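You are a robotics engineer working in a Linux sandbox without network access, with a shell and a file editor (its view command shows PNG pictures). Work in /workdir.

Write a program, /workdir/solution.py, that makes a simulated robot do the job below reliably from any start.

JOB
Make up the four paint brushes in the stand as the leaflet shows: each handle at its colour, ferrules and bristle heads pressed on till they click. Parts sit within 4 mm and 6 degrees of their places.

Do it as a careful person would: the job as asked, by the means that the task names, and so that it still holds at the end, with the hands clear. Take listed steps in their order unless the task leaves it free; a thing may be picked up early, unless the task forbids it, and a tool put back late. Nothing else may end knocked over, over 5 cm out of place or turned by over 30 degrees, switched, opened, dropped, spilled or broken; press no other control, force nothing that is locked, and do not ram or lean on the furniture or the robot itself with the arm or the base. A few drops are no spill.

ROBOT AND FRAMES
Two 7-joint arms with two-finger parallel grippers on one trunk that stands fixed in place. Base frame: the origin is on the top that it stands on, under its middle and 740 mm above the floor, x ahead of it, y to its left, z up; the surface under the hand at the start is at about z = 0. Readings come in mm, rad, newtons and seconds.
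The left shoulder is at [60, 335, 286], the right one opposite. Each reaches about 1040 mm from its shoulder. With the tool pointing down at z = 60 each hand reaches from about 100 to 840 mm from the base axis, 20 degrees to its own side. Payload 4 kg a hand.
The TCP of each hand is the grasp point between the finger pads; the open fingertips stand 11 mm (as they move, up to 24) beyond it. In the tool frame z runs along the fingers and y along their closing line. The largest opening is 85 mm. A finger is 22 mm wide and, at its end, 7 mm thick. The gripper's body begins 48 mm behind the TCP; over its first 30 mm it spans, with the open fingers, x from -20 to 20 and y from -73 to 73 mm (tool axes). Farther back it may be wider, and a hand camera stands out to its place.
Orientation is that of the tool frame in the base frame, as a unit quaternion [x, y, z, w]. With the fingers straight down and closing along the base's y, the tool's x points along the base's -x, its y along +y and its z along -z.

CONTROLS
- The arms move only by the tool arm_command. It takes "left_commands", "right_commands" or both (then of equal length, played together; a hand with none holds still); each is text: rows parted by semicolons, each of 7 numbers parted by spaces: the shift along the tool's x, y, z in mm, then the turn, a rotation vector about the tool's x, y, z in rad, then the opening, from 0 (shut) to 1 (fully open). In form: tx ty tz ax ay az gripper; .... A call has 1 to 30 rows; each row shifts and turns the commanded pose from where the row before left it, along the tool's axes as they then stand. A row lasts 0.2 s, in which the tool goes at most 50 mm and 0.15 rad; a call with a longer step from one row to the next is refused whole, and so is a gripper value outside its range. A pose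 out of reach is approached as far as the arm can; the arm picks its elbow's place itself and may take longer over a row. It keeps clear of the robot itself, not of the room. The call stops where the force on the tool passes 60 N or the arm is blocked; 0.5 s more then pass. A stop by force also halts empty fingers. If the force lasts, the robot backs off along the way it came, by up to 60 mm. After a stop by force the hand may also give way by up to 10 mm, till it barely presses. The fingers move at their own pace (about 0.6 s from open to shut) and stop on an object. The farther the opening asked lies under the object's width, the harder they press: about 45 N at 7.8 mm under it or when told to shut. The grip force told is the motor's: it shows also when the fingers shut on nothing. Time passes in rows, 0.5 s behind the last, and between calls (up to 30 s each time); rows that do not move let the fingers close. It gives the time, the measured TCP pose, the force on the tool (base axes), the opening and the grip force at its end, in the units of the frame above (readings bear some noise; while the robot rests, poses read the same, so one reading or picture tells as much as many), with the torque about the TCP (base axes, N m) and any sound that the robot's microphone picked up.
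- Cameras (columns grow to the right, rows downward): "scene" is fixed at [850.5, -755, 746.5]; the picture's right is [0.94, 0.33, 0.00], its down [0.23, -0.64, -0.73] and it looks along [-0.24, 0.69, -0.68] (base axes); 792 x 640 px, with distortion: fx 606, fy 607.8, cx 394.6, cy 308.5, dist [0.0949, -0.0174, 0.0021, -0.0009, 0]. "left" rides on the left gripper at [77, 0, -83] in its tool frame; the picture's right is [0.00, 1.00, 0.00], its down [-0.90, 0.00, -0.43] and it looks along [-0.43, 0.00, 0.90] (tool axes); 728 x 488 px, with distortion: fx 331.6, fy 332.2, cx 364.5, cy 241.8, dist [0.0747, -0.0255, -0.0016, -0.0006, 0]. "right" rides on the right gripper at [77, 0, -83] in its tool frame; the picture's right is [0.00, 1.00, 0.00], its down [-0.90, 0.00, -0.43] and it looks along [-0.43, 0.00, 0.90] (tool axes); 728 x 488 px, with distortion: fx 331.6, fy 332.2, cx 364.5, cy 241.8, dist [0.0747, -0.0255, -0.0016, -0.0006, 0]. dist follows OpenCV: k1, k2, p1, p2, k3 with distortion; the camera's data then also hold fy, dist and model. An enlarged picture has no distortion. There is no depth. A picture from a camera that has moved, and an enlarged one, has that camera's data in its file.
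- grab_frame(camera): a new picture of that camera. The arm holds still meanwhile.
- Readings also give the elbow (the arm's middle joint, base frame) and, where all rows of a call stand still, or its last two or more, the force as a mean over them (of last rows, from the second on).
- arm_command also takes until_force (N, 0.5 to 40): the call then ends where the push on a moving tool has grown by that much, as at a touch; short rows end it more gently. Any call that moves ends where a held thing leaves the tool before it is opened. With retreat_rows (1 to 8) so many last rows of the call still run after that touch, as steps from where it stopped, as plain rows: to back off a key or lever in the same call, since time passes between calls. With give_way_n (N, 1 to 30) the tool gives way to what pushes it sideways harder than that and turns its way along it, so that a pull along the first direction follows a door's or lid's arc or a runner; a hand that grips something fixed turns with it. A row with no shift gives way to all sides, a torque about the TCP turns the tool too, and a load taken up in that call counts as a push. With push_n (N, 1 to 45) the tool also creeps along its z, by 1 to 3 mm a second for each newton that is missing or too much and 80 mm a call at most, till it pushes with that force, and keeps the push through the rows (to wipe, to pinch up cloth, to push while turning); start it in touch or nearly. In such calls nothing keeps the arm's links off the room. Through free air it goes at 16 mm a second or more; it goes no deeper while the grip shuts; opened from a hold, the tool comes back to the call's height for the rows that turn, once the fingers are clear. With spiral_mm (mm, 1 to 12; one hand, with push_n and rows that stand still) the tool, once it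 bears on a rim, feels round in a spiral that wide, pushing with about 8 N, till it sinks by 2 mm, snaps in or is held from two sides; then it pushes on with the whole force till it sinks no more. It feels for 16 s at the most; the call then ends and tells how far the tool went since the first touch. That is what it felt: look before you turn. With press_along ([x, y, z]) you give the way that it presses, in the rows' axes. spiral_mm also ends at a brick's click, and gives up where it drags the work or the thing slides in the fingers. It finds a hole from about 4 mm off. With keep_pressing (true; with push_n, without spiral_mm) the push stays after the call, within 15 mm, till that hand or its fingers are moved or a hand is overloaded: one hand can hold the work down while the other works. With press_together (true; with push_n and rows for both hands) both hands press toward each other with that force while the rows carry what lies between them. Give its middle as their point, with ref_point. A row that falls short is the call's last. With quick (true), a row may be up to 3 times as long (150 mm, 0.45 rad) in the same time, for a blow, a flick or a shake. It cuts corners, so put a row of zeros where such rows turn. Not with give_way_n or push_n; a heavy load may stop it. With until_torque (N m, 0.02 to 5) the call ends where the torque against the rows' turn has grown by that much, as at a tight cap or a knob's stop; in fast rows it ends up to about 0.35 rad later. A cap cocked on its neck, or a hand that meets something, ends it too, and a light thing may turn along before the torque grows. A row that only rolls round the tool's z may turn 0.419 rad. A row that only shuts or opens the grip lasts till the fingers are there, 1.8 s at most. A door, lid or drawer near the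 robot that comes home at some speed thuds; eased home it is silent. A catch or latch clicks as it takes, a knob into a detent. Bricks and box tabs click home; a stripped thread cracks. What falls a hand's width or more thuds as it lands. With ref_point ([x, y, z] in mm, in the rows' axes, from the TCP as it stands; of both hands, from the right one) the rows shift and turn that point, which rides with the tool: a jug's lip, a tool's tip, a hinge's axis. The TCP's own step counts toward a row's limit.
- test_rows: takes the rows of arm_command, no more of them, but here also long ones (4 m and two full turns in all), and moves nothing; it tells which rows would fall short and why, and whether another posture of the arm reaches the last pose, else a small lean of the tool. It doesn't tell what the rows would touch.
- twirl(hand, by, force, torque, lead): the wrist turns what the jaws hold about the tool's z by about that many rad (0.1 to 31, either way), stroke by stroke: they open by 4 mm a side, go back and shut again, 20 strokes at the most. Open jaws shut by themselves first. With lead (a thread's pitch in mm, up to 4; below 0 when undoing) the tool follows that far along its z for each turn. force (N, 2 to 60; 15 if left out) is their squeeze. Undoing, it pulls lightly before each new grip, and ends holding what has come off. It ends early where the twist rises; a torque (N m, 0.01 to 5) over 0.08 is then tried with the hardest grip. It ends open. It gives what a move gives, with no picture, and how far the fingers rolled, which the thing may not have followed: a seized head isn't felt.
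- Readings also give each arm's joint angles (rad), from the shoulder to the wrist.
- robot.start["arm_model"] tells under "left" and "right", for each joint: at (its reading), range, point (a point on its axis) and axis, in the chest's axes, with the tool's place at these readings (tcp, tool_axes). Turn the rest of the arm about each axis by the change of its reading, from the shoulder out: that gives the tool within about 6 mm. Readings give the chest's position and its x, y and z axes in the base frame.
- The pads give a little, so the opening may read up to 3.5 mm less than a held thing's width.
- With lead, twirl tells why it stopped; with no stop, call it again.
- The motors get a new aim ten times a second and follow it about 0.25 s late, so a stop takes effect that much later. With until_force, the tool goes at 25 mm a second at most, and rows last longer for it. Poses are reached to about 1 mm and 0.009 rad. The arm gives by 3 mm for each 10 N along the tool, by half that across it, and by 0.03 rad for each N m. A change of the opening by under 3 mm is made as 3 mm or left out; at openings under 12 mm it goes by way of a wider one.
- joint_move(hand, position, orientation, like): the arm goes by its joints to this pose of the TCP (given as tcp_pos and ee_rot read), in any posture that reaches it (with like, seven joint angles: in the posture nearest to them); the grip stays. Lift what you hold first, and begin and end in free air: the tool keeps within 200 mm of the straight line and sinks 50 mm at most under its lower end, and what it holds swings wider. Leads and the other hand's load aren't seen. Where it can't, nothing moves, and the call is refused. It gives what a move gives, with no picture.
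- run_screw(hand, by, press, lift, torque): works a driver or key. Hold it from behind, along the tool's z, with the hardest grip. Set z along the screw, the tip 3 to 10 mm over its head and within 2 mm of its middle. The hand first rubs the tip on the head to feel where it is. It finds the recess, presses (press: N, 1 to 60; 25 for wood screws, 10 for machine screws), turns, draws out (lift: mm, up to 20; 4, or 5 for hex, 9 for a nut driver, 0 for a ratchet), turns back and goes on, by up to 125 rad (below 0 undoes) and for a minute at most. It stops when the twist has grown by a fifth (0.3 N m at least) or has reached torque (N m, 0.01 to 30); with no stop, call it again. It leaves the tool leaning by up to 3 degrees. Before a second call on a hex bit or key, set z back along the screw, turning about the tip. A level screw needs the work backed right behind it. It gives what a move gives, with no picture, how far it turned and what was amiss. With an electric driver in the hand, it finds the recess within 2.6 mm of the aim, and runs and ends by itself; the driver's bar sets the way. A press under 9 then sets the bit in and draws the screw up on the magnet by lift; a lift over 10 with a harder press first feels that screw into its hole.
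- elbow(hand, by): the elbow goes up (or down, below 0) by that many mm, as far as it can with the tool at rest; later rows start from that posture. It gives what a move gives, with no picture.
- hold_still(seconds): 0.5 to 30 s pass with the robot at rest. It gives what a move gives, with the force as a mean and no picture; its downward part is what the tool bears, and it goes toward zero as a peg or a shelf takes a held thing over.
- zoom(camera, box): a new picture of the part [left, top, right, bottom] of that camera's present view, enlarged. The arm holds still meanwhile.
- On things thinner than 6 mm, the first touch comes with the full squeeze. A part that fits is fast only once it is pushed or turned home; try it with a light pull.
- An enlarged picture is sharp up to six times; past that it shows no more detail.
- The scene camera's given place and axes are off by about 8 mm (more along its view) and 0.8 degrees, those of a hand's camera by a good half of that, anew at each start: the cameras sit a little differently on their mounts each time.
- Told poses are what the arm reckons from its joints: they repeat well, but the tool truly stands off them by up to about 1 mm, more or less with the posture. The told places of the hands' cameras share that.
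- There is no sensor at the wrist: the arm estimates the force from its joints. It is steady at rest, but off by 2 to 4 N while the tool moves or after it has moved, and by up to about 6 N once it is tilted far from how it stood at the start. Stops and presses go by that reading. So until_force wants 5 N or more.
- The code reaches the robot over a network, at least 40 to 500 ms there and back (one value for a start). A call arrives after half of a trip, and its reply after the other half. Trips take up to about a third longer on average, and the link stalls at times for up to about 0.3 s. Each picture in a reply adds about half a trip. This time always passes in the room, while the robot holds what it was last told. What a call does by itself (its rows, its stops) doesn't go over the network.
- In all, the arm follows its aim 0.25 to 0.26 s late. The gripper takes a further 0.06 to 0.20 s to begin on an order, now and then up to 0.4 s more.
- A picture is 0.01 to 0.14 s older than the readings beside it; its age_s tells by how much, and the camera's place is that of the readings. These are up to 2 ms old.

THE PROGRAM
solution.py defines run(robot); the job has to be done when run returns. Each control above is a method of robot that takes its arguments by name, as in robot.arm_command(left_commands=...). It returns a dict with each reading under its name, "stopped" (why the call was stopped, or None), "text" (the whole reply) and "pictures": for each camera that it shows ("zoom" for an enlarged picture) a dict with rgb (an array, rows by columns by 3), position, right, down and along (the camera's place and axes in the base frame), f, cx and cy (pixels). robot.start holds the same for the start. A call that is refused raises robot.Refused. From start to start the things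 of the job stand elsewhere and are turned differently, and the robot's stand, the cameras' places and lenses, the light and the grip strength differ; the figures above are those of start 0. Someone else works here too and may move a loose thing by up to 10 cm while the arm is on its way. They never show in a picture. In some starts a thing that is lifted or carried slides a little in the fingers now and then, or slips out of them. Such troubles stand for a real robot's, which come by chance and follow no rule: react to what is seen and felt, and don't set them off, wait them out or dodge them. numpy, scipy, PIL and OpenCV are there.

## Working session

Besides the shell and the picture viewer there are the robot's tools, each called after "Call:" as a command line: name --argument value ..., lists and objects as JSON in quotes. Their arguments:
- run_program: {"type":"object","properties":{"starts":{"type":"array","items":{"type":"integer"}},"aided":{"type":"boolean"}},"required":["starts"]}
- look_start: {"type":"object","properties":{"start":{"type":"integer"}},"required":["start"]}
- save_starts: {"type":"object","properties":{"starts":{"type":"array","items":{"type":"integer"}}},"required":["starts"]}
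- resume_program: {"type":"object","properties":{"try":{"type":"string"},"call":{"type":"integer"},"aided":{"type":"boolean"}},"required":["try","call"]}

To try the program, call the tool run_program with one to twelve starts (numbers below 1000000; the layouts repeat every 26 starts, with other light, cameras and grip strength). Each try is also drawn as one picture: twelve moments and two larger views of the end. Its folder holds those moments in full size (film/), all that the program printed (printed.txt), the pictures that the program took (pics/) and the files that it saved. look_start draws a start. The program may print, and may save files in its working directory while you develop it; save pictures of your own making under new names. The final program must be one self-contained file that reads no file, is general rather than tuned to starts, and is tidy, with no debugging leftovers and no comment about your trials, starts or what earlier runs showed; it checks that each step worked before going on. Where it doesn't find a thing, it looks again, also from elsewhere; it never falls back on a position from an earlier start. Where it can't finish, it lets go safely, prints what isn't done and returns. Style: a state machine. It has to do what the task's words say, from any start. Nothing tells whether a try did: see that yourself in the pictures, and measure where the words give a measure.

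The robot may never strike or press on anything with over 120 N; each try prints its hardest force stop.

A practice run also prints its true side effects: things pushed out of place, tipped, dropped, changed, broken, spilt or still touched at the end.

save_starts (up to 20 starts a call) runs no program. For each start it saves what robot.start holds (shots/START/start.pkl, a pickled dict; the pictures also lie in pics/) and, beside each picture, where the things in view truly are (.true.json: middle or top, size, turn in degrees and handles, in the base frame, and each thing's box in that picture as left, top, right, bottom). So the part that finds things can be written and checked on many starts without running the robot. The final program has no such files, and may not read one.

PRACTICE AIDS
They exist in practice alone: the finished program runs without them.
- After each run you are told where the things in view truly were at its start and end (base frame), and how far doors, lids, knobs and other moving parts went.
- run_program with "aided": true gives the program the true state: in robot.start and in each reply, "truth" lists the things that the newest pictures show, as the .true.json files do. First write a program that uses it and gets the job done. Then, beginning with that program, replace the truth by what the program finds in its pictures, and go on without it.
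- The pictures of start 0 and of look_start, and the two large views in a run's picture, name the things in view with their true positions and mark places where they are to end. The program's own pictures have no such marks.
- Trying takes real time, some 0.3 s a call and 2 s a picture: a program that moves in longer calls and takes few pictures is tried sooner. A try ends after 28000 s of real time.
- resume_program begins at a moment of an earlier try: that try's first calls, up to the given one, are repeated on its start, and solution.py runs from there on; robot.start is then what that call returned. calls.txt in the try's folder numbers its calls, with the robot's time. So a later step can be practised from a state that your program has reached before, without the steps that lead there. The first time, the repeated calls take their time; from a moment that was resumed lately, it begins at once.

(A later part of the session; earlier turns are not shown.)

```bash
cd /workdir && ls -la . src dev && wc -l src/*.py && cat src/a_geometry.py src/b_shapes.py
```

```text
.:
total 3484
drwxr-xr-x  8 agent agent    4096 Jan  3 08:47 .
drwxr-xr-x 22 root  root     4096 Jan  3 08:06 ..
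-rw-r--r--  1 agent agent   31241 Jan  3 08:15 all.txt
drwxr-xr-x  2 agent agent    4096 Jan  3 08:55 dev
-rw-r--r--  1 agent agent 1202797 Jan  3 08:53 m1.png
-rw-r--r--  1 agent agent 2258522 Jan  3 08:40 m2.png
-rw-r--r--  1 agent agent     592 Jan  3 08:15 mont.py
-rw-r--r--  1 agent agent     513 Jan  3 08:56 o1.txt
drwxr-xr-x  2 agent agent    4096 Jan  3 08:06 pics
drwxr-xr-x 16 agent agent    4096 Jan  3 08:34 runs
drwxr-xr-x 32 agent agent    4096 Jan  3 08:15 shots
-rw-r--r--  1 agent agent     465 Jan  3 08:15 show.py
-rw-r--r--  1 agent agent    1381 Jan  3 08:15 show2.py
-rw-r--r--  1 agent agent   17973 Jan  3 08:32 solution.py
drwxr-xr-x  2 agent agent    4096 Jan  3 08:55 src
drwxr-xr-x  3 agent agent    4096 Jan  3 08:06 start0

dev:
total 156
drwxr-xr-x 2 agent agent  4096 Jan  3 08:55 .
drwxr-xr-x 8 agent agent  4096 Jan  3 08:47 ..
-rw-r--r-- 1 agent agent  4120 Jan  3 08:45 cal.pkl
-rw-r--r-- 1 agent agent  3443 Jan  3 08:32 collect.py
-rw-r--r-- 1 agent agent   654 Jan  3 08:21 k.py
-rw-r--r-- 1 agent agent  4823 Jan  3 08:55 lab.py
-rw-r--r-- 1 agent agent  1383 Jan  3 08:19 meas.py
-rw-r--r-- 1 agent agent 27752 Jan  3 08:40 partfits.pkl
-rw-r--r-- 1 agent agent 38044 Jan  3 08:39 standfits.pkl
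-rw-r--r-- 1 agent agent  1535 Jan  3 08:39 t1.py
-rw-r--r-- 1 agent agent  1085 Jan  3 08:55 t10.py
-rw-r--r-- 1 agent agent  1093 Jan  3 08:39 t2.py
-rw-r--r-- 1 agent agent  2899 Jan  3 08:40 t3.py
-rw-r--r-- 1 agent agent  1726 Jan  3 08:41 t4.py
-rw-r--r-- 1 agent agent  1494 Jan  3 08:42 t5.py
-rw-r--r-- 1 agent agent  1135 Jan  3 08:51 t6.py
-rw-r--r-- 1 agent agent  1030 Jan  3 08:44 t7.py
-rw-r--r-- 1 agent agent   609 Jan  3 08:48 t8.py
-rw-r--r-- 1 agent agent  1122 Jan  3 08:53 t9.py
-rw-r--r-- 1 agent agent  6924 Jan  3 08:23 x0.py
-rw-r--r-- 1 agent agent  1183 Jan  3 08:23 x1.py

src:
total 88
drwxr-xr-x 2 agent agent  4096 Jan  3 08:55 .
drwxr-xr-x 8 agent agent  4096 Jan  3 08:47 ..
-rw-r--r-- 1 agent agent  5399 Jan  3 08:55 a_geometry.py
-rw-r--r-- 1 agent agent 11604 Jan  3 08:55 b_shapes.py
-rw-r--r-- 1 agent agent 22168 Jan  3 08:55 c_vision.py
-rw-r--r-- 1 agent agent  9978 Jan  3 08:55 d_arm.py
-rw-r--r-- 1 agent agent  7164 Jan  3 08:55 e_bench.py
-rw-r--r-- 1 agent agent 15560 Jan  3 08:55 f_planner.py
  150 src/a_geometry.py
  243 src/b_shapes.py
  428 src/c_vision.py
  213 src/d_arm.py
  145 src/e_bench.py
  297 src/f_planner.py
 1476 total
"""Make up four paint brushes in their stand: handles, then ferrules, then bristle heads.

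A part that lies flat is picked up by its sides and passed to the other hand, which
takes it from its top end by its faces; a part that stands is taken that way at once.
All poses come from fitting edge models of the things to the cameras' pictures.
Lengths are in mm; poses are 4 x 4 matrices, in the base frame unless said otherwise.
"""
import copy
import itertools
from dataclasses import dataclass, replace
from enum import Enum, auto
from functools import cached_property, lru_cache

import cv2
import numpy as np
from scipy.ndimage import gaussian_filter1d
from scipy.optimize import least_squares
from scipy.spatial import ConvexHull
from scipy.spatial.transform import Rotation


# ---------------------------------------------------------------- geometry

X, Y, Z = np.eye(3)
inv = np.linalg.inv
norm = np.linalg.norm


def pose(rotation=None, origin=(0, 0, 0)):
    result = np.eye(4)
    if rotation is not None:
        result[:3, :3] = rotation
    result[:3, 3] = origin
    return result


def shift(x=0.0, y=0.0, z=0.0):
    return pose(None, (x, y, z))


def rotation(vector):
    return cv2.Rodrigues(np.array(vector, float))[0]


def turn(axis, degrees):
    return pose(rotation(np.radians(degrees) * np.asarray(axis)))


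def unit(vectors):
    return vectors / (norm(vectors, axis=-1, keepdims=True) + 1e-12)


def turn_onto(a, b):
    """The least turn that takes one direction to another."""
    return pose(rotation(unit(np.cross(a, b)) * np.arctan2(norm(np.cross(a, b)), a @ b)))


def frame(z, y, origin=(0, 0, 0)):
    """The pose with this z axis, and its y axis as near to y as can be."""
    z = unit(np.asarray(z, float))
    x = unit(np.cross(y, z))
    return pose(np.column_stack([x, np.cross(z, x), z]), origin)


def moved(transform, points):
    return np.asarray(points, float) @ transform[:3, :3].T + transform[:3, 3]


def from_step(step):
    """The pose of six numbers: a shift and a rotation vector."""
    return pose(rotation(step[3:]), step[:3])


def to_step(transform):
    return np.r_[transform[:3, 3], Rotation.from_matrix(transform[:3, :3]).as_rotvec()]


def spread(mm, degrees):
    """Standard deviations of a step; each argument is one number or three."""
    return np.r_[np.broadcast_to(mm, 3), np.radians(np.broadcast_to(degrees, 3))]


def distance(a, b):
    """How far two poses lie apart, in mm and degrees."""
    step = to_step(inv(a) @ b)
    return np.array([norm(step[:3]), np.degrees(norm(step[3:]))])


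def between(a, b, share):
    step = to_step(inv(a) @ b)
    return a @ from_step(step * share)


class Boxes:
    """A set of oriented boxes, for clearances and lines of sight."""

    def __init__(self, middles, axes, halves):
        self.middles, self.axes, self.halves = middles, axes, halves

    @classmethod
    def of(cls, *spans):
        """Axis-aligned boxes, each given as (x0, x1, y0, y1, z0, z1)."""
        spans = np.array(spans, float).reshape(-1, 3, 2)
        return cls(spans.mean(2), np.tile(np.eye(3), (len(spans), 1, 1)), np.ptp(spans, axis=2) / 2)

    @classmethod
    def union(cls, sets):
        return sum(sets, cls.of())

    def at(self, transform):
        return Boxes(moved(transform, self.middles), transform[:3, :3] @ self.axes, self.halves)

    def grown(self, by):
        return Boxes(self.middles, self.axes, self.halves + by)

    def __add__(self, other):
        return Boxes(np.r_[self.middles, other.middles], np.r_[self.axes, other.axes],
                     np.r_[self.halves, other.halves])

    def corners(self, count=2):
        """The corners, or a grid of so many points along each side."""
        signs = np.stack(np.meshgrid(*[np.linspace(-1, 1, count)] * 3), -1).reshape(-1, 3)
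        offsets = np.einsum("bij,bcj->bci", self.axes, signs * self.halves[:, None])
        return (self.middles[:, None] + offsets).reshape(-1, 3)

    def gap(self, other, far=60.0):
        """A lower bound of the least distance to the other boxes, below 0 where they overlap."""
        apart = other.middles[None] - self.middles[:, None]
        reach = norm(self.halves, axis=1)[:, None] + norm(other.halves, axis=1)
        i, j = np.nonzero(norm(apart, axis=2) - reach < far)
        if not len(i):
            return far
        a, b = self.axes[i], other.axes[j]
        rows_a, rows_b = a.transpose(0, 2, 1), b.transpose(0, 2, 1)
        across = np.cross(rows_a[:, :, None], rows_b[:, None]).reshape(-1, 9, 3)
        across = np.where(norm(across, axis=2, keepdims=True) > 1e-3, unit(across), rows_a[:, :1])
        ways = np.concatenate([rows_a, rows_b, across], axis=1)
        gaps = (np.abs(ways @ apart[i, j][..., None]) - np.abs(ways @ a) @ self.halves[i][..., None]
                - np.abs(ways @ b) @ other.halves[j][..., None])
        return min(far, gaps.max(axis=1).min())

    def hide(self, points, eye):
        """Which of the points cannot be seen from the eye."""
        start = np.einsum("pbi,bij->pbj", points[:, None] - self.middles, self.axes)
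        ray = np.einsum("pi,bij->pbj", eye - points, self.axes) + 1e-9
        first, second = (-self.halves - start) / ray, (self.halves - start) / ray
        enter, leave = np.minimum(first, second).max(2), np.maximum(first, second).min(2)
        return ((np.maximum(enter, 0) < leave) & (leave < 1)).any(1)



# ---------------------------------------------------------------- the things

EDGE = np.dtype([("middle", float, 3), ("half", float, 3), ("faces", float, (2, 3)),
                 ("crease", float), ("weight", float), ("gain", float, 3)])
PATCH = np.dtype([("place", float, 3), ("normal", float, 3), ("looks", int, 2)])

# Brightness, redness and yellowness against the board's: the usual values and their spreads.
LOOKS = {
    "blue": ((-0.35, -0.48, -0.55), (0.6, 0.16, 0.18)),
    "orange": ((-0.15, 0.28, 0.16), (0.45, 0.07, 0.09)),
    "yellow": ((-0.2, 0.08, 0.66), (0.6, 0.08, 0.22)),
    "red": ((-0.65, 0.92, -0.1), (0.6, 0.25, 0.2)),
    "tin": ((0.1, -0.12, -0.27), (0.8, 0.06, 0.07)),
    "plug": ((-0.8, -0.07, -0.24), (0.45, 0.06, 0.07)),
    "plug side": ((-1.3, 0.05, 0.0), (0.35, 0.12, 0.2)),
    "bristle": ((0.0, 0.0, 0.03), (0.35, 0.05, 0.08)),
    "bristle side": ((-0.7, 0.11, 0.17), (0.28, 0.06, 0.08)),
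    "wood": ((-0.5, 0.14, 0.0), (0.5, 0.07, 0.1)),
    "plate": ((-0.55, -0.17, -0.24), (0.5, 0.06, 0.07)),
    "hole": ((-1.7, 0.0, -0.1), (0.4, 0.3, 0.3)),
}
LOOK_NAMES = list(LOOKS)

BOARD_TOP, STAND_TOP = 9.0, 70.0
SOCKETS = {"blue": -125.0, "orange": -25.0, "yellow": 60.0, "red": 128.0}
GROOVES = np.array([22.4, 27.4])


def edge(a, b, faces, crease=1.0, weight=1.0, piece=7.0, gain=(1, 1, 1)):
    """An edge between two faces, in short pieces; crease tells how well it shows inside the outline."""
    count = max(1, round(norm(b - a) / piece))
    half = (b - a) / count / 2
    return np.array([(a + (2 * k + 1) * half, half, faces, crease, weight, gain) for k in range(count)], EDGE)


def loop(corners, face, **options):
    """The border of a figure on a face."""
    return np.concatenate([edge(a, b, (face, face), **options) for a, b in zip(corners, np.roll(corners, -1, 0))])


def section(z, width, thickness, radius=0.0):
    """The corners of a rectangle round the z axis, rounded if it has a radius."""
    corners = []
    for quarter, (x, y) in enumerate(((1, 1), (-1, 1), (-1, -1), (1, -1))):
        for angle in np.radians(90 * quarter + np.array((0, 30, 60, 90) if radius else (0,))):
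            corners.append((x * (width / 2 - radius) + radius * np.cos(angle),
                            y * (thickness / 2 - radius) + radius * np.sin(angle), z))
    return np.array(corners)


def loft(*sections, marked=None, **options):
    """The edges of the body through these sections; its colour changes at the height `marked`."""
    rings = np.array([section(*numbers) for numbers in sections])
    onward = np.roll(rings, -1, 1)
    sides = unit(np.cross(onward[1:] - rings[:-1], rings[1:] - onward[:-1]))
    cap = np.broadcast_to(Z, sides[:1].shape)
    layers = np.concatenate([-cap, sides, cap])
    lines = [(rings[k, j], onward[k, j], layers[k:k + 2, j]) for k, j in np.ndindex(rings.shape[:2])]
    lines += [(rings[k, j], rings[k + 1, j], sides[k, [j - 1, j]]) for k, j in np.ndindex(sides.shape[:2])]
    creases = [1.0 if a[2] == b[2] == marked else 0.8 * (faces[0] @ faces[1] < 0.6) for a, b, faces in lines]
    return np.concatenate([edge(*line, crease, **options) for line, crease in zip(lines, creases)])


def patches(places, normal, look, side_look=""):
    """Spots of a face, with their look where it faces up and where it stands; None is any look."""
    looks = [-1 if name is None else LOOK_NAMES.index(name or look) for name in (look, side_look)]
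    return np.array([(place, normal, looks) for place in places], PATCH)


def on_faces(xs, y, zs, *looks):
    return np.concatenate([patches(itertools.product(xs, [side * y], zs), side * Y, *looks) for side in (-1, 1)])


@dataclass(eq=False)
class Rest:
    """A way in which a thing rests on the board, and a spot of a telling look that then shows."""
    pose: np.ndarray
    spot: tuple
    look: str
    yaws: np.ndarray


@dataclass(eq=False)
class Shape:
    """core hides the shape's own edges; body is what must not be run into."""
    edges: np.ndarray
    patches: np.ndarray
    core: Boxes
    body: Boxes
    rests: list
    shiny: bool = False

    @cached_property
    def height(self):
        return self.body.corners()[:, 2].max()


def lying(thickness):
    return shift(z=BOARD_TOP + thickness / 2) @ turn(X, 90)


def on_edge(width):
    return shift(z=BOARD_TOP + width / 2) @ turn(Y, -90)


STANDING = shift(z=BOARD_TOP)
FULL_TURN, HALF_TURN = np.arange(0, 360, 6), np.arange(0, 180, 6)


def stand_shape():
    """The stand on its board; x runs to the front, y from the blue socket to the red one."""
    edges = [loft((14.8, 47, 329), (STAND_TOP, 48, 329.5), piece=20, weight=0.5),
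             loft((10, 100, 350), (14.5, 100, 350), piece=20, weight=0.5),
             loop(section(BOARD_TOP, 330, 860) + 50 * X, Z, piece=30, weight=0.3)]
    spots = [patches(itertools.product([-17], range(-150, 151, 60), [STAND_TOP]), Z, "wood"),
             patches(itertools.product([42], range(-150, 151, 60), [14.5]), Z, "plate")]
    for colour, y in SOCKETS.items():
        edges += [loop(section(STAND_TOP, 17, 28) + y * Y, Z), loop(section(70.8, 9.2, 28.2) + (16.5, y, 0), Z)]
        spots += [patches([(16.5, y + along, 70.8) for along in (-7, 0, 7)], Z, colour),
                  patches([(0, y, STAND_TOP)], Z, "hole")]
    body = Boxes.of((-24, 24, -165, 165, 9, STAND_TOP), (-50, 50, -175, 175, 9, 14.5))
    rest = Rest(np.eye(4), (16.5, SOCKETS["yellow"], 70.8), "yellow", np.arange(0, 360, 1.5))
    return Shape(np.concatenate(edges), np.concatenate(spots), Boxes.of((-23, 23, -163, 163, 16, 68)), body, [rest])


def handle_shape(colour, width):
    """In each part's frame x is its width, y its thickness, and z runs up from its lower end."""
    hue_gain = 0.4 / norm(LOOKS[colour][0][1:])
    grip = loft((0, 10, 7, 2.5), (3, 15.8, 10.5, 4), (10, 23.5, 14, 5), (22, 26.2, 15, 5.5), (50, 26.6, 15.5, 5.5),
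                (75, 22.3, 14.5, 5), (95, 19, 13.5, 5), (110, 18.7, 13.5, 5), (121, 22.5, 13.5, 5),
                (136, width - 1, 16.8, 5), (148, width, 16.8, 5), marked=148, piece=9, gain=(0.15, hue_gain, hue_gain))
    tenon = loft((148, width - 4.2, 12.6), (160, width - 4.2, 12.6), (163, width - 7.5, 9.3))
    spots = np.r_[on_faces([0], 7, range(28, 125, 16), colour),
                  on_faces(np.linspace(-0.4, 0.4, 5) * width, 8.4, [142], colour)]
    body = Boxes.of((-13.3, 13.3, -7.7, 7.7, 0, 125), (-width / 2, width / 2, -8.4, 8.4, 125, 163))
    core = Boxes.of((3 - width / 2, width / 2 - 3, -6.5, 6.5, 137, 147), (4 - width / 2, width / 2 - 4, -5, 5, 147, 160))
    rests = [Rest(lying(17), (0, 7, 80), colour, FULL_TURN)]
    return Shape(np.r_[grip, tenon[tenon["middle"][:, 2] > 148]], spots, core, body, rests)


def ferrule_shape(width):
    width -= 0.2
    edges = np.r_[loft((0, width, 16.9), (34, width, 16.9)),
                  loop(section(34, width - 3, 13.9), Z, weight=0.4), loop(section(0, width - 3, 13.9), -Z, weight=0.4)]
    xs = np.linspace(-0.4, 0.4, 5) * width
    spots = np.r_[on_faces(xs, 8.45, (4, 17, 31), "tin", None),
                  patches(itertools.product(xs, (-7.7, 7.7), [34]), Z, "tin", None),
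                  patches(itertools.product(xs, (-7.7, 7.7), [0]), -Z, "tin", None),
                  patches(itertools.product([width / 2], (-4, 4), (5, 17, 29)), X, "tin", None),
                  patches(itertools.product([-width / 2], (-4, 4), (5, 17, 29)), -X, "tin", None)]
    rests = [Rest(lying(17), (0, 8.45, 17), "tin", HALF_TURN), Rest(STANDING, (0, 7.7, 34), "tin", HALF_TURN),
             Rest(on_edge(width), (width / 2, 0, 17), "tin", HALF_TURN)]
    return Shape(edges, spots, Boxes.of(), Boxes.of((-width / 2, width / 2, -8.45, 8.45, 0, 34)), rests, shiny=True)


@lru_cache(maxsize=None)
def head_shape(width):
    edges = loft((0, width - 3.1, 8.2), (4.9, width, 12.5), (18, width, 12.5), (47, width, 12.4), (66, width, 6.9),
                 marked=18)
    xs = np.linspace(-0.38, 0.38, 4) * width
    spots = np.r_[on_faces(xs, 6.2, (11, 15), "plug", "plug side"), on_faces(xs, 6.2, (24, 42), "bristle", "bristle side"),
                  patches([(x, 4.9, 56) for x in xs], Y + 0.3 * Z, "bristle", "bristle side"),
                  patches([(x, -4.9, 56) for x in xs], 0.3 * Z - Y, "bristle", "bristle side"),
                  patches([(width / 2, 0, z) for z in (8, 14)], X, "plug", "plug side"),
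                  patches([(width / 2, 0, z) for z in (26, 46)], X, "bristle", "bristle side")]
    rests = [Rest(lying(12.5), (0, 6.2, 11), "plug", FULL_TURN), Rest(STANDING, (0, 4.9, 56), "bristle side", FULL_TURN),
             Rest(on_edge(width), (width / 2, 0, 11), "plug", FULL_TURN)]
    body = Boxes.of((-width / 2, width / 2, -6.25, 6.25, 0, 50), (-width / 2, width / 2, -4.5, 4.5, 50, 68))
    return Shape(edges, spots, Boxes.of(), body, rests)


# The fixed things, in the board's frame, which is the stand's too; only the robot's base is in its own.
STAND = stand_shape()
BOARD = Boxes.of((-115, 215, -430, 430, -20, BOARD_TOP))
RACK = Boxes.of((134, 142.3, 12, 373, 0, 19), (157.7, 166, 12, 373, 0, 19),
                (134, 166, 12, 20, 0, 19), (134, 166, 365, 373, 0, 19))
TABLE = Boxes.of((-630, 255, -780, 780, -60, 0))
WALLS = Boxes.of((-800, -650, -900, 900, 0, 1200), (-800, 600, 780, 900, 0, 1200))
LEAFLET_ZONE = Boxes.of((-200, 0, -335, 365, 0, 305)).at(shift(x=-125) @ turn(Y, -24.5))
ROBOT_BASE = Boxes.of((-80, 70, -70, 70, 0, 1200), (5, 115, 280, 390, 0, 330), (5, 115, -390, -280, 0, 330))


@dataclass(frozen=True)
class Kind:
    """How a kind of part is held and seated; but for the thickness, all lengths run along its axis.

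    seat: its lower end above its carrier's. depth: how far it overlaps its carrier.
    top_holds: the fingertips' heights for seating it. side_holds: where to take it by its sides.
    """
    thickness: float
    seat: float
    depth: float
    top_holds: tuple
    side_holds: tuple


HANDLE = Kind(16.8, 20.0, 50.0, (135,), (46, 34, 22))
FERRULE = Kind(16.9, 148.0, 15.0, (13, 20), (15, 8, 23))
HEAD = Kind(12.5, 15.0, 19.0, (25, 31), (24, 11, 35, 46, 56))


@dataclass(eq=False)
class Part:
    """pose is None while the part is not found. grooves sums up the signs that it is the right way up."""
    name: str
    kind: Kind
    colour: str
    width: float
    shape: Shape
    carrier: "Part" = None
    offset: float = 0.0
    pose: np.ndarray = None
    grooves: float = 0.0
    seated: bool = False
    failures: int = 0

    @property
    def middle(self):
        return moved(self.pose, self.shape.height / 2 * Z)

    @property
    def level(self):
        """The height of its lower end in the finished brush."""
        return self.kind.seat + (self.carrier.level if self.carrier else 0)

    def boxes(self):
        return self.shape.body.at(self.pose)


def make_parts():
    """All parts, in the leaflet's order."""
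    handles, ferrules, heads = [], [], []
    for colour, size, width in (("blue", "double", 80), ("orange", "wide", 66), ("yellow", "medium", 54),
                                ("red", "narrow", 29)):
        handles.append(Part(f"{colour} handle", HANDLE, colour, 26.6, handle_shape(colour, width)))
        ferrules.append(Part(f"{size} ferrule", FERRULE, colour, width, ferrule_shape(width), handles[-1]))
        slots = ((("first twin", 36.5, -19.6), ("second twin", 36.5, 19.6)) if size == "double"
                 else ((size, width - 4.5, 0.0),))
        heads += [Part(f"{name} head", HEAD, colour, across, head_shape(across), ferrules[-1], offset)
                  for name, across, offset in slots]
    return handles + ferrules + heads
```

```bash
cd /workdir && cat src/c_vision.py
```

```text
# ---------------------------------------------------------------- seeing

DIRECTIONS = 8
COLOUR_AXES = np.array([[1 / 3, 1 / 3, 1 / 3], [1, -1, 0], [0, 1, -1]], np.float32)
LOOK_TABLE = np.array(list(LOOKS.values()), np.float32)


def likeness(colours, looks):
    off = (colours - LOOK_TABLE[looks, 0]) / LOOK_TABLE[looks, 1]
    return 1 / (1 + (np.einsum("...k,...k->...", off, off) / 3.5) ** 2)


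class View:
    """An undistorted picture with its camera's pose, true to `doubt` mm, and what stands in the way."""

    def __init__(self, picture, camera_pose, blockers, tint=0.0, doubt=0.01):
        self.rgb, self.f = picture["rgb"], picture["f"]
        self.centre = np.array([picture["cx"], picture["cy"]])
        self.size = np.array(self.rgb.shape[1::-1])
        self.pose, self.blockers, self.doubt = camera_pose, blockers, doubt
        self.colours = cv2.transform(np.log(self.rgb.astype(np.float32) + 12), COLOUR_AXES) - np.float32(tint)
        self.tint = tint  #DEV

    def behind(self, boxes):
        """The same view with more things in the way."""
        view = copy.copy(self)
        view.blockers += boxes
        return view

    @property
    def eye(self):
        return self.pose[:3, 3]

    @cached_property
    def sketch(self):
        """Byte maps for the coarse search: one for each look, then edges by their direction."""
        smooth = cv2.GaussianBlur(self.colours, (0, 0), 0.7)
        maps = [(255 * likeness(smooth, k)).astype(np.uint8) for k in range(len(LOOKS))]
        dx, dy = cv2.Sobel(smooth, -1, 1, 0) / 3, cv2.Sobel(smooth, -1, 0, 1) / 3
        doubled = np.einsum("ijk,ijk->ij", dx - dy, dx + dy) + 2j * np.einsum("ijk,ijk->ij", dx, dy)
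        contrast = np.maximum(np.sqrt(np.abs(doubled)) - 0.04, 0)
        strength, direction = contrast / (contrast + 0.1), np.angle(-doubled)
        tolerance = max(1.0, 1.7 * self.f * abs(self.pose[2, 2]) / self.eye[2])
        disc = cv2.getStructuringElement(cv2.MORPH_ELLIPSE, (2 * round(tolerance) + 1,) * 2)
        for k in range(DIRECTIONS):
            along = strength * np.maximum(np.cos(direction - np.float32(2 * np.pi * k / DIRECTIONS)), 0) ** 2
            maps.append((255 * cv2.GaussianBlur(cv2.dilate(along, disc), (0, 0), tolerance / 2)).astype(np.uint8))
        return np.array(maps)

    def on_level(self, pixels, height):
        """The points at this height that the pixels show."""
        rays = np.c_[(pixels - self.centre) / self.f, np.ones(len(pixels))] @ self.pose[:3, :3].T
        return self.eye + rays * (height - self.eye[2]) / np.minimum(rays[:, 2:], -1e-3)

    def project(self, points):
        """Pixels and depths."""
        local = (points - self.eye) @ self.pose[:3, :3]
        depth = np.maximum(local[..., 2], 1.0)
        return local[..., :2] / depth[..., None] * self.f + self.centre, depth

    def shows(self, points, border=3):
        pixels, _ = self.project(points)
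        inside = ((pixels > border) & (pixels < self.size - 1 - border)).all(1)
        return inside & ~self.blockers.hide(points, self.eye)

    def sample(self, pixels, blur):
        grid = np.clip(pixels.reshape(len(pixels), -1, 2), 0, self.size - 1)
        left, top = np.maximum(grid.min((0, 1)) - 3 * blur, 0).astype(int)
        right, bottom = (grid.max((0, 1)) + 3 * blur + 2).astype(int)
        image = cv2.GaussianBlur(self.colours[top:bottom, left:right], (0, 0), blur)
        grid = (grid - (left, top)).astype(np.float32)
        values = cv2.remap(image, grid, None, cv2.INTER_LINEAR, borderMode=cv2.BORDER_REPLICATE)
        return values.reshape(*pixels.shape[:-1], 3)


def shown_lengths(edges, eye):
    """How much of each edge shows, in mm, from an eye given in the edges' frame."""
    sight = unit(eye[..., None, :] - edges["middle"])
    facing = (np.einsum("efi,...ei->...ef", edges["faces"], sight) > 0).sum(-1)
    lengths = 2 * norm(np.cross(edges["half"], sight), axis=-1)
    return np.choose(facing, (0, 1, edges["crease"])) * edges["weight"] * lengths * (lengths > 1)


BINS = 20
OFFSETS = np.arange(-BINS, BINS + 1)
PULL = np.exp(-0.5 * ((OFFSETS[:, None] - OFFSETS) / 2.5) ** 2)


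def visible_edges(shape, place, view):
    """The shape's edges that the view shows, each with the weight that it deserves there."""
    eye = moved(inv(place), view.eye)
    edges = shape.edges.copy()
    edges["weight"] = shown_lengths(edges, eye)
    edges = edges[edges["weight"] > 0]
    edges = edges[view.shows(moved(place, edges["middle"])) & ~shape.core.hide(edges["middle"], eye)]
    sight = unit(eye - edges["middle"])
    if shape.shiny:
        # Upright tin mirrors the board and barely shows; tin that faces up stands out by its hue.
        lit = ((edges["faces"] @ place[2, :3] > 0.6) & (np.einsum("efi,ei->ef", edges["faces"], sight) > 0)).any(1)
        edges["weight"][~lit] *= 0.3
        edges["gain"][lit] = (0.15, 1, 1)
    # Edges that fall together in the picture share their weight.
    across = unit(np.cross(edges["half"], sight))
    apart = edges["middle"][None] - edges["middle"][:, None]
    crowd = (across @ across.T) ** 8 * np.exp(-(np.einsum("ijk,ik->ij", apart, across) / 1.3) ** 2
                                              - (np.einsum("ijk,ik->ij", apart, np.cross(across, sight)) / 4) ** 2)
    edges["weight"] = edges["weight"] ** 2 / (crowd @ edges["weight"])
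    return edges, across


def edge_samples(shape, place, pivot_z, view, reach):
    """What the picture shows across each visible edge, within `reach` mm of it.

    Returns per edge: its weight; its outward way; how it moves with a step about the pivot;
    for each offset the place and the strength of the picture's edge that draws it from there;
    and how it moves with a sideways slip of the camera.
    """
    edges, across = visible_edges(shape, place, view)
    if not len(edges):
        return None
    pitch = reach / BINS
    grid = (edges["middle"][:, None, None] + edges["half"][:, None, None] * np.linspace(-0.8, 0.8, 5)[:, None, None]
            + across[:, None, None] * (np.arange(-BINS - 2, BINS + 3) * pitch)[:, None])
    pixels, depth = view.project(moved(place, grid))
    pixel_pitch = pitch * view.f / depth.mean()
    blur = max(0.8, 0.6 * pixel_pitch)
    profile = view.sample(pixels, blur).mean(1) * edges["gain"][:, None]
    profile = gaussian_filter1d(profile, max(0.3, 0.45 / pixel_pitch), axis=1, mode="nearest")
    slope = norm(profile[:, 2:] - profile[:, :-2], axis=2) * max(1.0, 1.8 / pixel_pitch)
    before, here, after = slope[:, :-2], slope[:, 1:-1], slope[:, 2:]
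    contrast = np.maximum(here - 0.025, 0) * (here > before) * (here >= after)
    strength = contrast / (contrast + 0.07)
    exact = (OFFSETS + 0.5 * (after - before) / np.maximum(2 * here - before - after, 1e-6)) * pitch
    drawn_by = (strength[:, None] * PULL).argmax(2)
    outward = across * np.sign((across * (edges["middle"] - shape.height / 2 * Z)).sum(1, keepdims=True))
    return (edges["weight"], outward, np.c_[across, np.cross(edges["middle"] - pivot_z * Z, across)],
            np.take_along_axis(exact, drawn_by, 1), np.take_along_axis(strength, drawn_by, 1),
            across @ place[:3, :3].T @ view.pose[:3, :2])


def colour_match(shape, place, views):
    """How well the shape's visible faces have their looks, from 0 to 1."""
    points, normals = moved(place, shape.patches["place"]), shape.patches["normal"] @ place[:3, :3].T
    upward, sideways = shape.patches["looks"].T
    looks = np.where(normals[:, 2] > 0.6, upward, sideways)
    matches = [[0.6]]
    for view in views:
        shown = (looks >= 0) & ((unit(view.eye - points) * normals).sum(1) > 0.2) & view.shows(points)
        if shown.any():
            matches.append(likeness(view.sample(view.project(points[shown])[0], 0.8), looks[shown]))
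    return np.concatenate(matches).mean()


@dataclass
class Fit:
    """A fitted pose. seen and matched are lengths of edge; firmness is the matched share on the worst side."""
    shape: Shape
    pose: np.ndarray
    seen: float = 0.0
    matched: float = 0.0
    firmness: float = 0.0
    colour: float = 0.0
    covariance: np.ndarray = None
    discount: float = 0.0

    def boxes(self):
        return self.shape.body.at(self.pose)

    @property
    def share(self):
        return self.matched / max(self.seen, 40.0)

    @property
    def merit(self):
        return (self.share + self.firmness + self.colour) / 3 - self.discount


def fit(shape, guess, views, slack, reach, pivot_z=None):
    """The pose within about `reach` of the guess at which the shape's edges lie best on the views'.

    slack holds the standard deviations of the guess, about the point pivot_z on its axis.
    Many random starts run downhill at once; each view may slip sideways by its doubt.
    """
    random = np.random.default_rng(0)
    pivot_z = shape.height / 2 if pivot_z is None else pivot_z
    slack = np.r_[slack, np.repeat([view.doubt for view in views], 2)]
    prior, state, place = np.diag(slack ** -2.0), np.zeros(len(slack)), guess
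    edge_per_reading = 4.0
    grain = np.median([norm(view.eye - guess[:3, 3]) / view.f for view in views] or [1.0])
    sharpest = np.hypot(0.35, 0.9 * grain)
    for reach, starts in ((reach, 200), (min(reach, 4.0), 60), (2.0, 1)):
        samples = []
        for k, view in enumerate(views):
            slip = shift(*view.pose[:3, :2] @ state[6 + 2 * k:8 + 2 * k])
            if found := edge_samples(shape, slip @ place, pivot_z, view, reach):
                samples.append((*found[:-1], np.kron(np.eye(len(views))[k], found[-1])))
        if not samples:
            return Fit(shape, guess)
        weights, outward, moves, targets, strengths, slips = map(np.concatenate, zip(*samples))
        moves, readings, rows = np.c_[moves, slips], weights / edge_per_reading, np.arange(len(weights))
        scatter = inv(moves.T * weights @ moves / weights.sum() / (0.3 * reach) ** 2 + prior)
        steps = random.normal(size=(starts, len(slack))) @ np.linalg.cholesky(scatter).T
        steps *= (np.linspace(0, 1, starts) ** 0.3 / np.maximum(1, np.abs(steps @ moves.T).max(1) / reach))[:, None]
        for width in np.geomspace(*np.maximum(sharpest, (0.25 * reach, 0.07 * reach)), 8):
            offsets = steps @ moves.T
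            bins = np.clip(np.rint(offsets * BINS / reach), -BINS, BINS).astype(int) + BINS
            misses = targets[rows, bins] - offsets
            holds = readings * strengths[rows, bins] * np.exp(-0.5 * (misses / width) ** 2)
            scores = holds.sum(1) - 0.5 * (((steps + state) / slack) ** 2).sum(1)
            kept = np.argsort(-scores)[:max(1, int(0.75 * len(steps)))]
            steps, holds, misses = steps[kept], holds[kept], misses[kept]
            information = moves.T * holds[:, None] @ moves / width ** 2 + prior
            pull = (holds * misses) @ moves / width ** 2 - (steps + state) @ prior
            steps += np.linalg.solve(information, pull[..., None])[..., 0]
        state += steps[0]
        place = guess @ shift(z=pivot_z) @ from_step(state[:6]) @ shift(z=-pivot_z)
    matched = holds[0] * edge_per_reading
    sides = np.maximum(np.c_[outward, -outward], 0) ** 4
    return Fit(shape, place, weights.sum(), matched.sum(), ((matched @ sides + 6) / (weights @ sides + 10)).min(),
               colour_match(shape, place, views), inv(information[0])[:6, :6])


def coarse_poses(shape, rest, view, allowed, count):
    """The likeliest (score, pose) pairs of a shape that rests in this way."""
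    spot = moved(rest.pose, rest.spot)
    pixels = np.argwhere(view.sketch[LOOK_NAMES.index(rest.look)] > 110)[:, ::-1]
    seeds = view.on_level(pixels, spot[2])
    _, chosen = np.unique(seeds[:, :2] // 3 @ (1, 1e4), return_index=True)
    chosen = chosen[allowed(seeds[chosen])]
    chosen = chosen[view.shows(seeds[chosen])]
    pixels, seeds = pixels[chosen], seeds[chosen]
    turned = np.array([turn(Z, yaw) @ shift(*-spot) @ rest.pose for yaw in rest.yaws])
    upward = shape.patches["normal"] @ rest.pose[2, :3] > 0.6
    looks = np.where(upward, *shape.patches["looks"].T)
    tiles = seeds[:, :2] // 60 @ (1, 1e4)
    scores = np.zeros((len(seeds), len(turned)))
    for tile in np.unique(tiles):
        inside = tiles == tile
        if inside.sum() < 3:
            continue
        middle = seeds[inside].mean(0)
        places = shift(*middle) @ turned
        eyes = (inv(places) @ np.r_[view.eye, 1])[:, :3]
        lengths = shown_lengths(shape.edges, eyes).cumsum(1)
        picks = (lengths[:, None] < (np.linspace(0.01, 0.99, 40) * lengths[:, -1:])[..., None]).sum(2)
        edges = shape.edges[picks]
        spots = np.broadcast_to(shape.patches["place"], (len(places), len(looks), 3))
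        ends = np.concatenate([edges["middle"], spots, edges["middle"] + edges["half"]], 1)
        ends = view.project(ends @ places[:, :3, :3].transpose(0, 2, 1) + places[:, None, :3, 3])[0]
        directions = np.rint(np.angle((ends[:, -40:] - ends[:, :40]) @ (1, 1j)) / np.pi * DIRECTIONS).astype(int)
        layers = np.c_[len(LOOKS) + directions % DIRECTIONS, np.tile(np.maximum(looks, 0), (len(places), 1))]
        shown = ((unit(eyes[:, None] - spots) * shape.patches["normal"]).sum(2) > 0.2) & (looks >= 0)
        weights = np.c_[np.full(picks.shape, 0.65 / 40), 0.35 * shown / np.maximum(shown.sum(1, keepdims=True), 1)]
        offsets = np.rint(ends[:, :-40] - view.project(middle)[0]).astype(int)
        row = (1, view.size[0])
        cells = (pixels[inside] @ row)[:, None, None] + (offsets @ row + layers * view.size.prod())
        scores[inside] = np.einsum("syp,yp->sy", view.sketch.take(cells, mode="clip"), np.float32(weights / 255))
    found = []
    while len(found) < count and scores.max(initial=0) > 0.45:
        seed, yaw = np.unravel_index(scores.argmax(), scores.shape)
        found.append((scores[seed, yaw], shift(*seeds[seed]) @ turned[yaw]))
        scores[norm(seeds - seeds[seed], axis=1) < 15] = 0
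    return found


FAIR_MERIT, SURE_MERIT = 0.55, 0.71


def resting_poses(shape, place, ground):
    """The poses close to this one in which the shape lies still on the ground, a function for heights."""
    middle = moved(place, shape.height / 2 * Z)
    up = max((*place[:3, :3].T, *-place[:3, :3].T), key=lambda axis: axis[2])
    level = turn_onto(up, Z) @ shift(*-middle) @ place
    points = moved(level, shape.body.corners(9))
    supports = ground(points + middle)
    flat = np.r_[Z, points[:, 2].min() - np.percentile(supports, 30, method="lower")]
    planes = np.vstack([ConvexHull(np.c_[points[:, :2], supports - points[:, 2]]).equations, flat])
    planes = planes[planes[:, 2] > 0.75]
    balances = np.array([(0, 0), (4, 0), (-4, 0), (0, 4), (0, -4)])
    heights = -(balances @ planes[:, :2].T + planes[:, 3]) / planes[:, 2]
    heights[:, -1] = np.inf
    planes = np.vstack([planes[heights.argmin(1)], flat])
    distinct = [plane for k, plane in enumerate(planes) if (norm((planes[:k] - plane) * (25, 25, 0, 1), axis=1) > 1.5).all()]
    return [shift(*middle[:2], -plane[3] / plane[2]) @ turn_onto(Z, plane[:3]) @ level for plane in distinct]


def resting_slack(place, along, about, height, tilt):
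    upright = np.arange(3) == np.abs(place[2, :3]).argmax()
    return spread(np.where(upright, height, along), np.where(upright, about, tilt))


def fit_resting(shape, guess, views, ground, reach=8):
    """Fit a loose part: as it would rest on the ground, or else, at a discount, leaning on something."""
    fits = []
    for place in resting_poses(shape, guess, ground):
        play = (0.3, 0.3) if np.abs(place[2, :3]).max() > 0.999 else (1.0, 2.0)
        fits.append(fit(shape, place, views, resting_slack(place, reach / 2, reach, *play), reach))
    best = max(fits, key=lambda found: found.merit)
    if best.merit < SURE_MERIT:
        leaning = fit(shape, guess, views, spread(4, 9), reach)
        leaning.discount = 0.05
        best = max(best, leaning, key=lambda found: found.merit)
    return best


def search(shapes, views, ground, allowed):
    """Find one loose part for each entry of `shapes`; returns the fits of those that show."""
    fits, claims, sure = [], [], []

    def wanted(shape, rivals):
        return sum(rival.shape is shape for rival in rivals) < shapes.count(shape)

    def vacant(shape, place, rivals):
        return wanted(shape, rivals) and all(shape.body.at(place).gap(rival.boxes()) > -4 for rival in rivals)

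    def not_smaller(shape):
        return [claim for claim in sure if claim.shape.body.halves[-1, 0] >= shape.body.halves[-1, 0]
                or claim.shape.height != shape.height]

    def unexplained(points):
        return allowed(points) & ~Boxes.union(claim.boxes() for claim in sure).grown(2).hide(points, view.eye)

    for view in views:
        guesses = [(score, shape, place) for shape in dict.fromkeys(shapes) if wanted(shape, sure)
                   for rest in shape.rests for score, place in coarse_poses(shape, rest, view, unexplained, 25)]
        tries = dict.fromkeys(shapes, 0)
        for _, shape, place in sorted(guesses, key=lambda guess: -guess[0]):
            if tries[shape] < 6 and vacant(shape, place, not_smaller(shape)):
                tries[shape] += 1
                fits.append(fit_resting(shape, place, views, ground))
                claims = []
                for found in sorted(fits, key=lambda found: -found.merit):
                    if found.merit > FAIR_MERIT and vacant(found.shape, found.pose, claims):
                        claims.append(found)
                sure = [claim for claim in claims if claim.merit > SURE_MERIT]
    search.fits = fits  #DEV
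    return claims


def groove_sign(shape, place, views):
    """Above 0 if a ferrule shows its two grooves at its top end, below 0 if at the other."""
    xs = np.linspace(-0.8, 0.8, 17) * shape.body.halves[0, 0]
    zs = np.r_[GROOVES, shape.height - GROOVES][:, None] + np.linspace(-2.4, 2.4, 17)
    total = 0.0
    for view in views:
        eye = moved(inv(place), view.eye) - shape.height / 2 * Z
        face = np.sign(eye[1]) * shape.body.halves[0, 1]
        points = moved(place, np.stack(np.broadcast_arrays(xs[:, None, None], face, zs), -1))
        columns = view.shows(points[:, :, 8].reshape(-1, 3)).reshape(len(xs), -1).all(1)
        if abs(unit(eye)[1]) > 0.25 and columns.sum() >= 3:
            brightness = view.sample(view.project(points[columns])[0], 0.6)[..., 0].mean(0)
            ridges = np.abs(2 * brightness[:, 5:-5] - brightness[:, :-10] - brightness[:, 10:]).max(1)
            top, bottom = ridges[:2].min(), ridges[2:].min()
            total += (top - bottom) / (top + bottom + 0.05)
    return total


def sight_stand(view):
    """The stand's fit in one view, or None."""
    guesses = coarse_poses(STAND, STAND.rests[0], view, lambda points: norm(points, axis=1) < 1100, 3)
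    fits = [fit(STAND, guess, [view], spread(8, 1), 12, STAND_TOP) for _, guess in guesses]
    fits = [found for found in fits if found.share > 0.55 and found.colour > 0.4 and found.seen > 400]
    return max(fits, key=lambda found: found.matched, default=None)


def solve_mounts(sightings, guess):
    """The stand's pose and each camera's true pose in its told frame, from (camera, view, fit) sightings."""
    cameras = list(dict.fromkeys(camera for camera, _, _ in sightings))
    top = shift(z=STAND_TOP)
    arm_error = np.diag(spread(0.35, 0.06) ** 2)
    whiteners = [np.linalg.cholesky(inv(found.covariance + arm_error)).T for _, _, found in sightings]

    def unpack(numbers):
        stand, *errors = map(from_step, numbers.reshape(-1, 6))
        return guess @ stand, dict(zip(cameras, errors))

    def residuals(numbers):
        stand, errors = unpack(numbers)
        misses = [whitener @ to_step(inv(stand @ top) @ view.pose @ errors[camera] @ inv(view.pose) @ found.pose @ top)
                  for whitener, (camera, view, found) in zip(whiteners, sightings)]
        slack = np.r_[spread((50, 50, 0.7), (0.06, 0.06, 10)), np.tile(spread(5, 0.4), len(cameras))]
        return np.concatenate([numbers / slack, *misses])

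    plain = least_squares(residuals, np.zeros(6 + 6 * len(cameras))).x
    return unpack(least_squares(residuals, plain, loss="cauchy", f_scale=2.5).x)


class Camera:
    """A camera, fixed or on an arm. error is its true pose in its told frame; tint is the board's colour in it."""

    def __init__(self, robot, name, arm=None):
        self.robot, self.name, self.arm = robot, name, arm
        self.lens = robot.start["pictures"][name]
        self.mount = inv(self.carrier) @ self.told_pose(self.lens)
        self.error = np.eye(4)
        self.tint = np.array([5.1, 0.14, 0.31])

    @staticmethod
    def told_pose(picture):
        return frame(picture["along"], picture["down"], picture["position"])

    @property
    def carrier(self):
        return self.arm.tool if self.arm else np.eye(4)

    @property
    def pose(self):
        return self.carrier @ self.mount @ self.error

    def look(self, blockers, points=None, doubt=0.01):
        """A view of the points, or of all that the camera takes in; None if they hardly show."""
        size = np.array(self.lens["rgb"].shape[1::-1])
        low, high = np.zeros(2), size
        if points is not None:
            local = moved(inv(self.pose), points)
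            slopes = local[:, :2] / np.maximum(local[:, 2:], 1)
            square = np.minimum((slopes ** 2).sum(1, keepdims=True), 1.8)
            stretch = 1 + self.lens["dist"][0] * square + self.lens["dist"][1] * square ** 2
            pixels = slopes * stretch * self.lens["f"] + (self.lens["cx"], self.lens["cy"])
            if (((pixels > 0) & (pixels < size)).all(1) & ~blockers.hide(points, self.pose[:3, 3])).mean() < 0.15:
                return None
            low, high = np.maximum(pixels.min(0) - 8, 0), np.minimum(pixels.max(0) + 8, size)
        reply = self.robot.zoom(camera=self.name, box=[int(value) for value in (*low, *high)])
        dev_picture(self, reply)  #DEV
        picture = reply["pictures"]["zoom"]
        return View(picture, self.told_pose(picture) @ self.error, blockers, self.tint, doubt)
```

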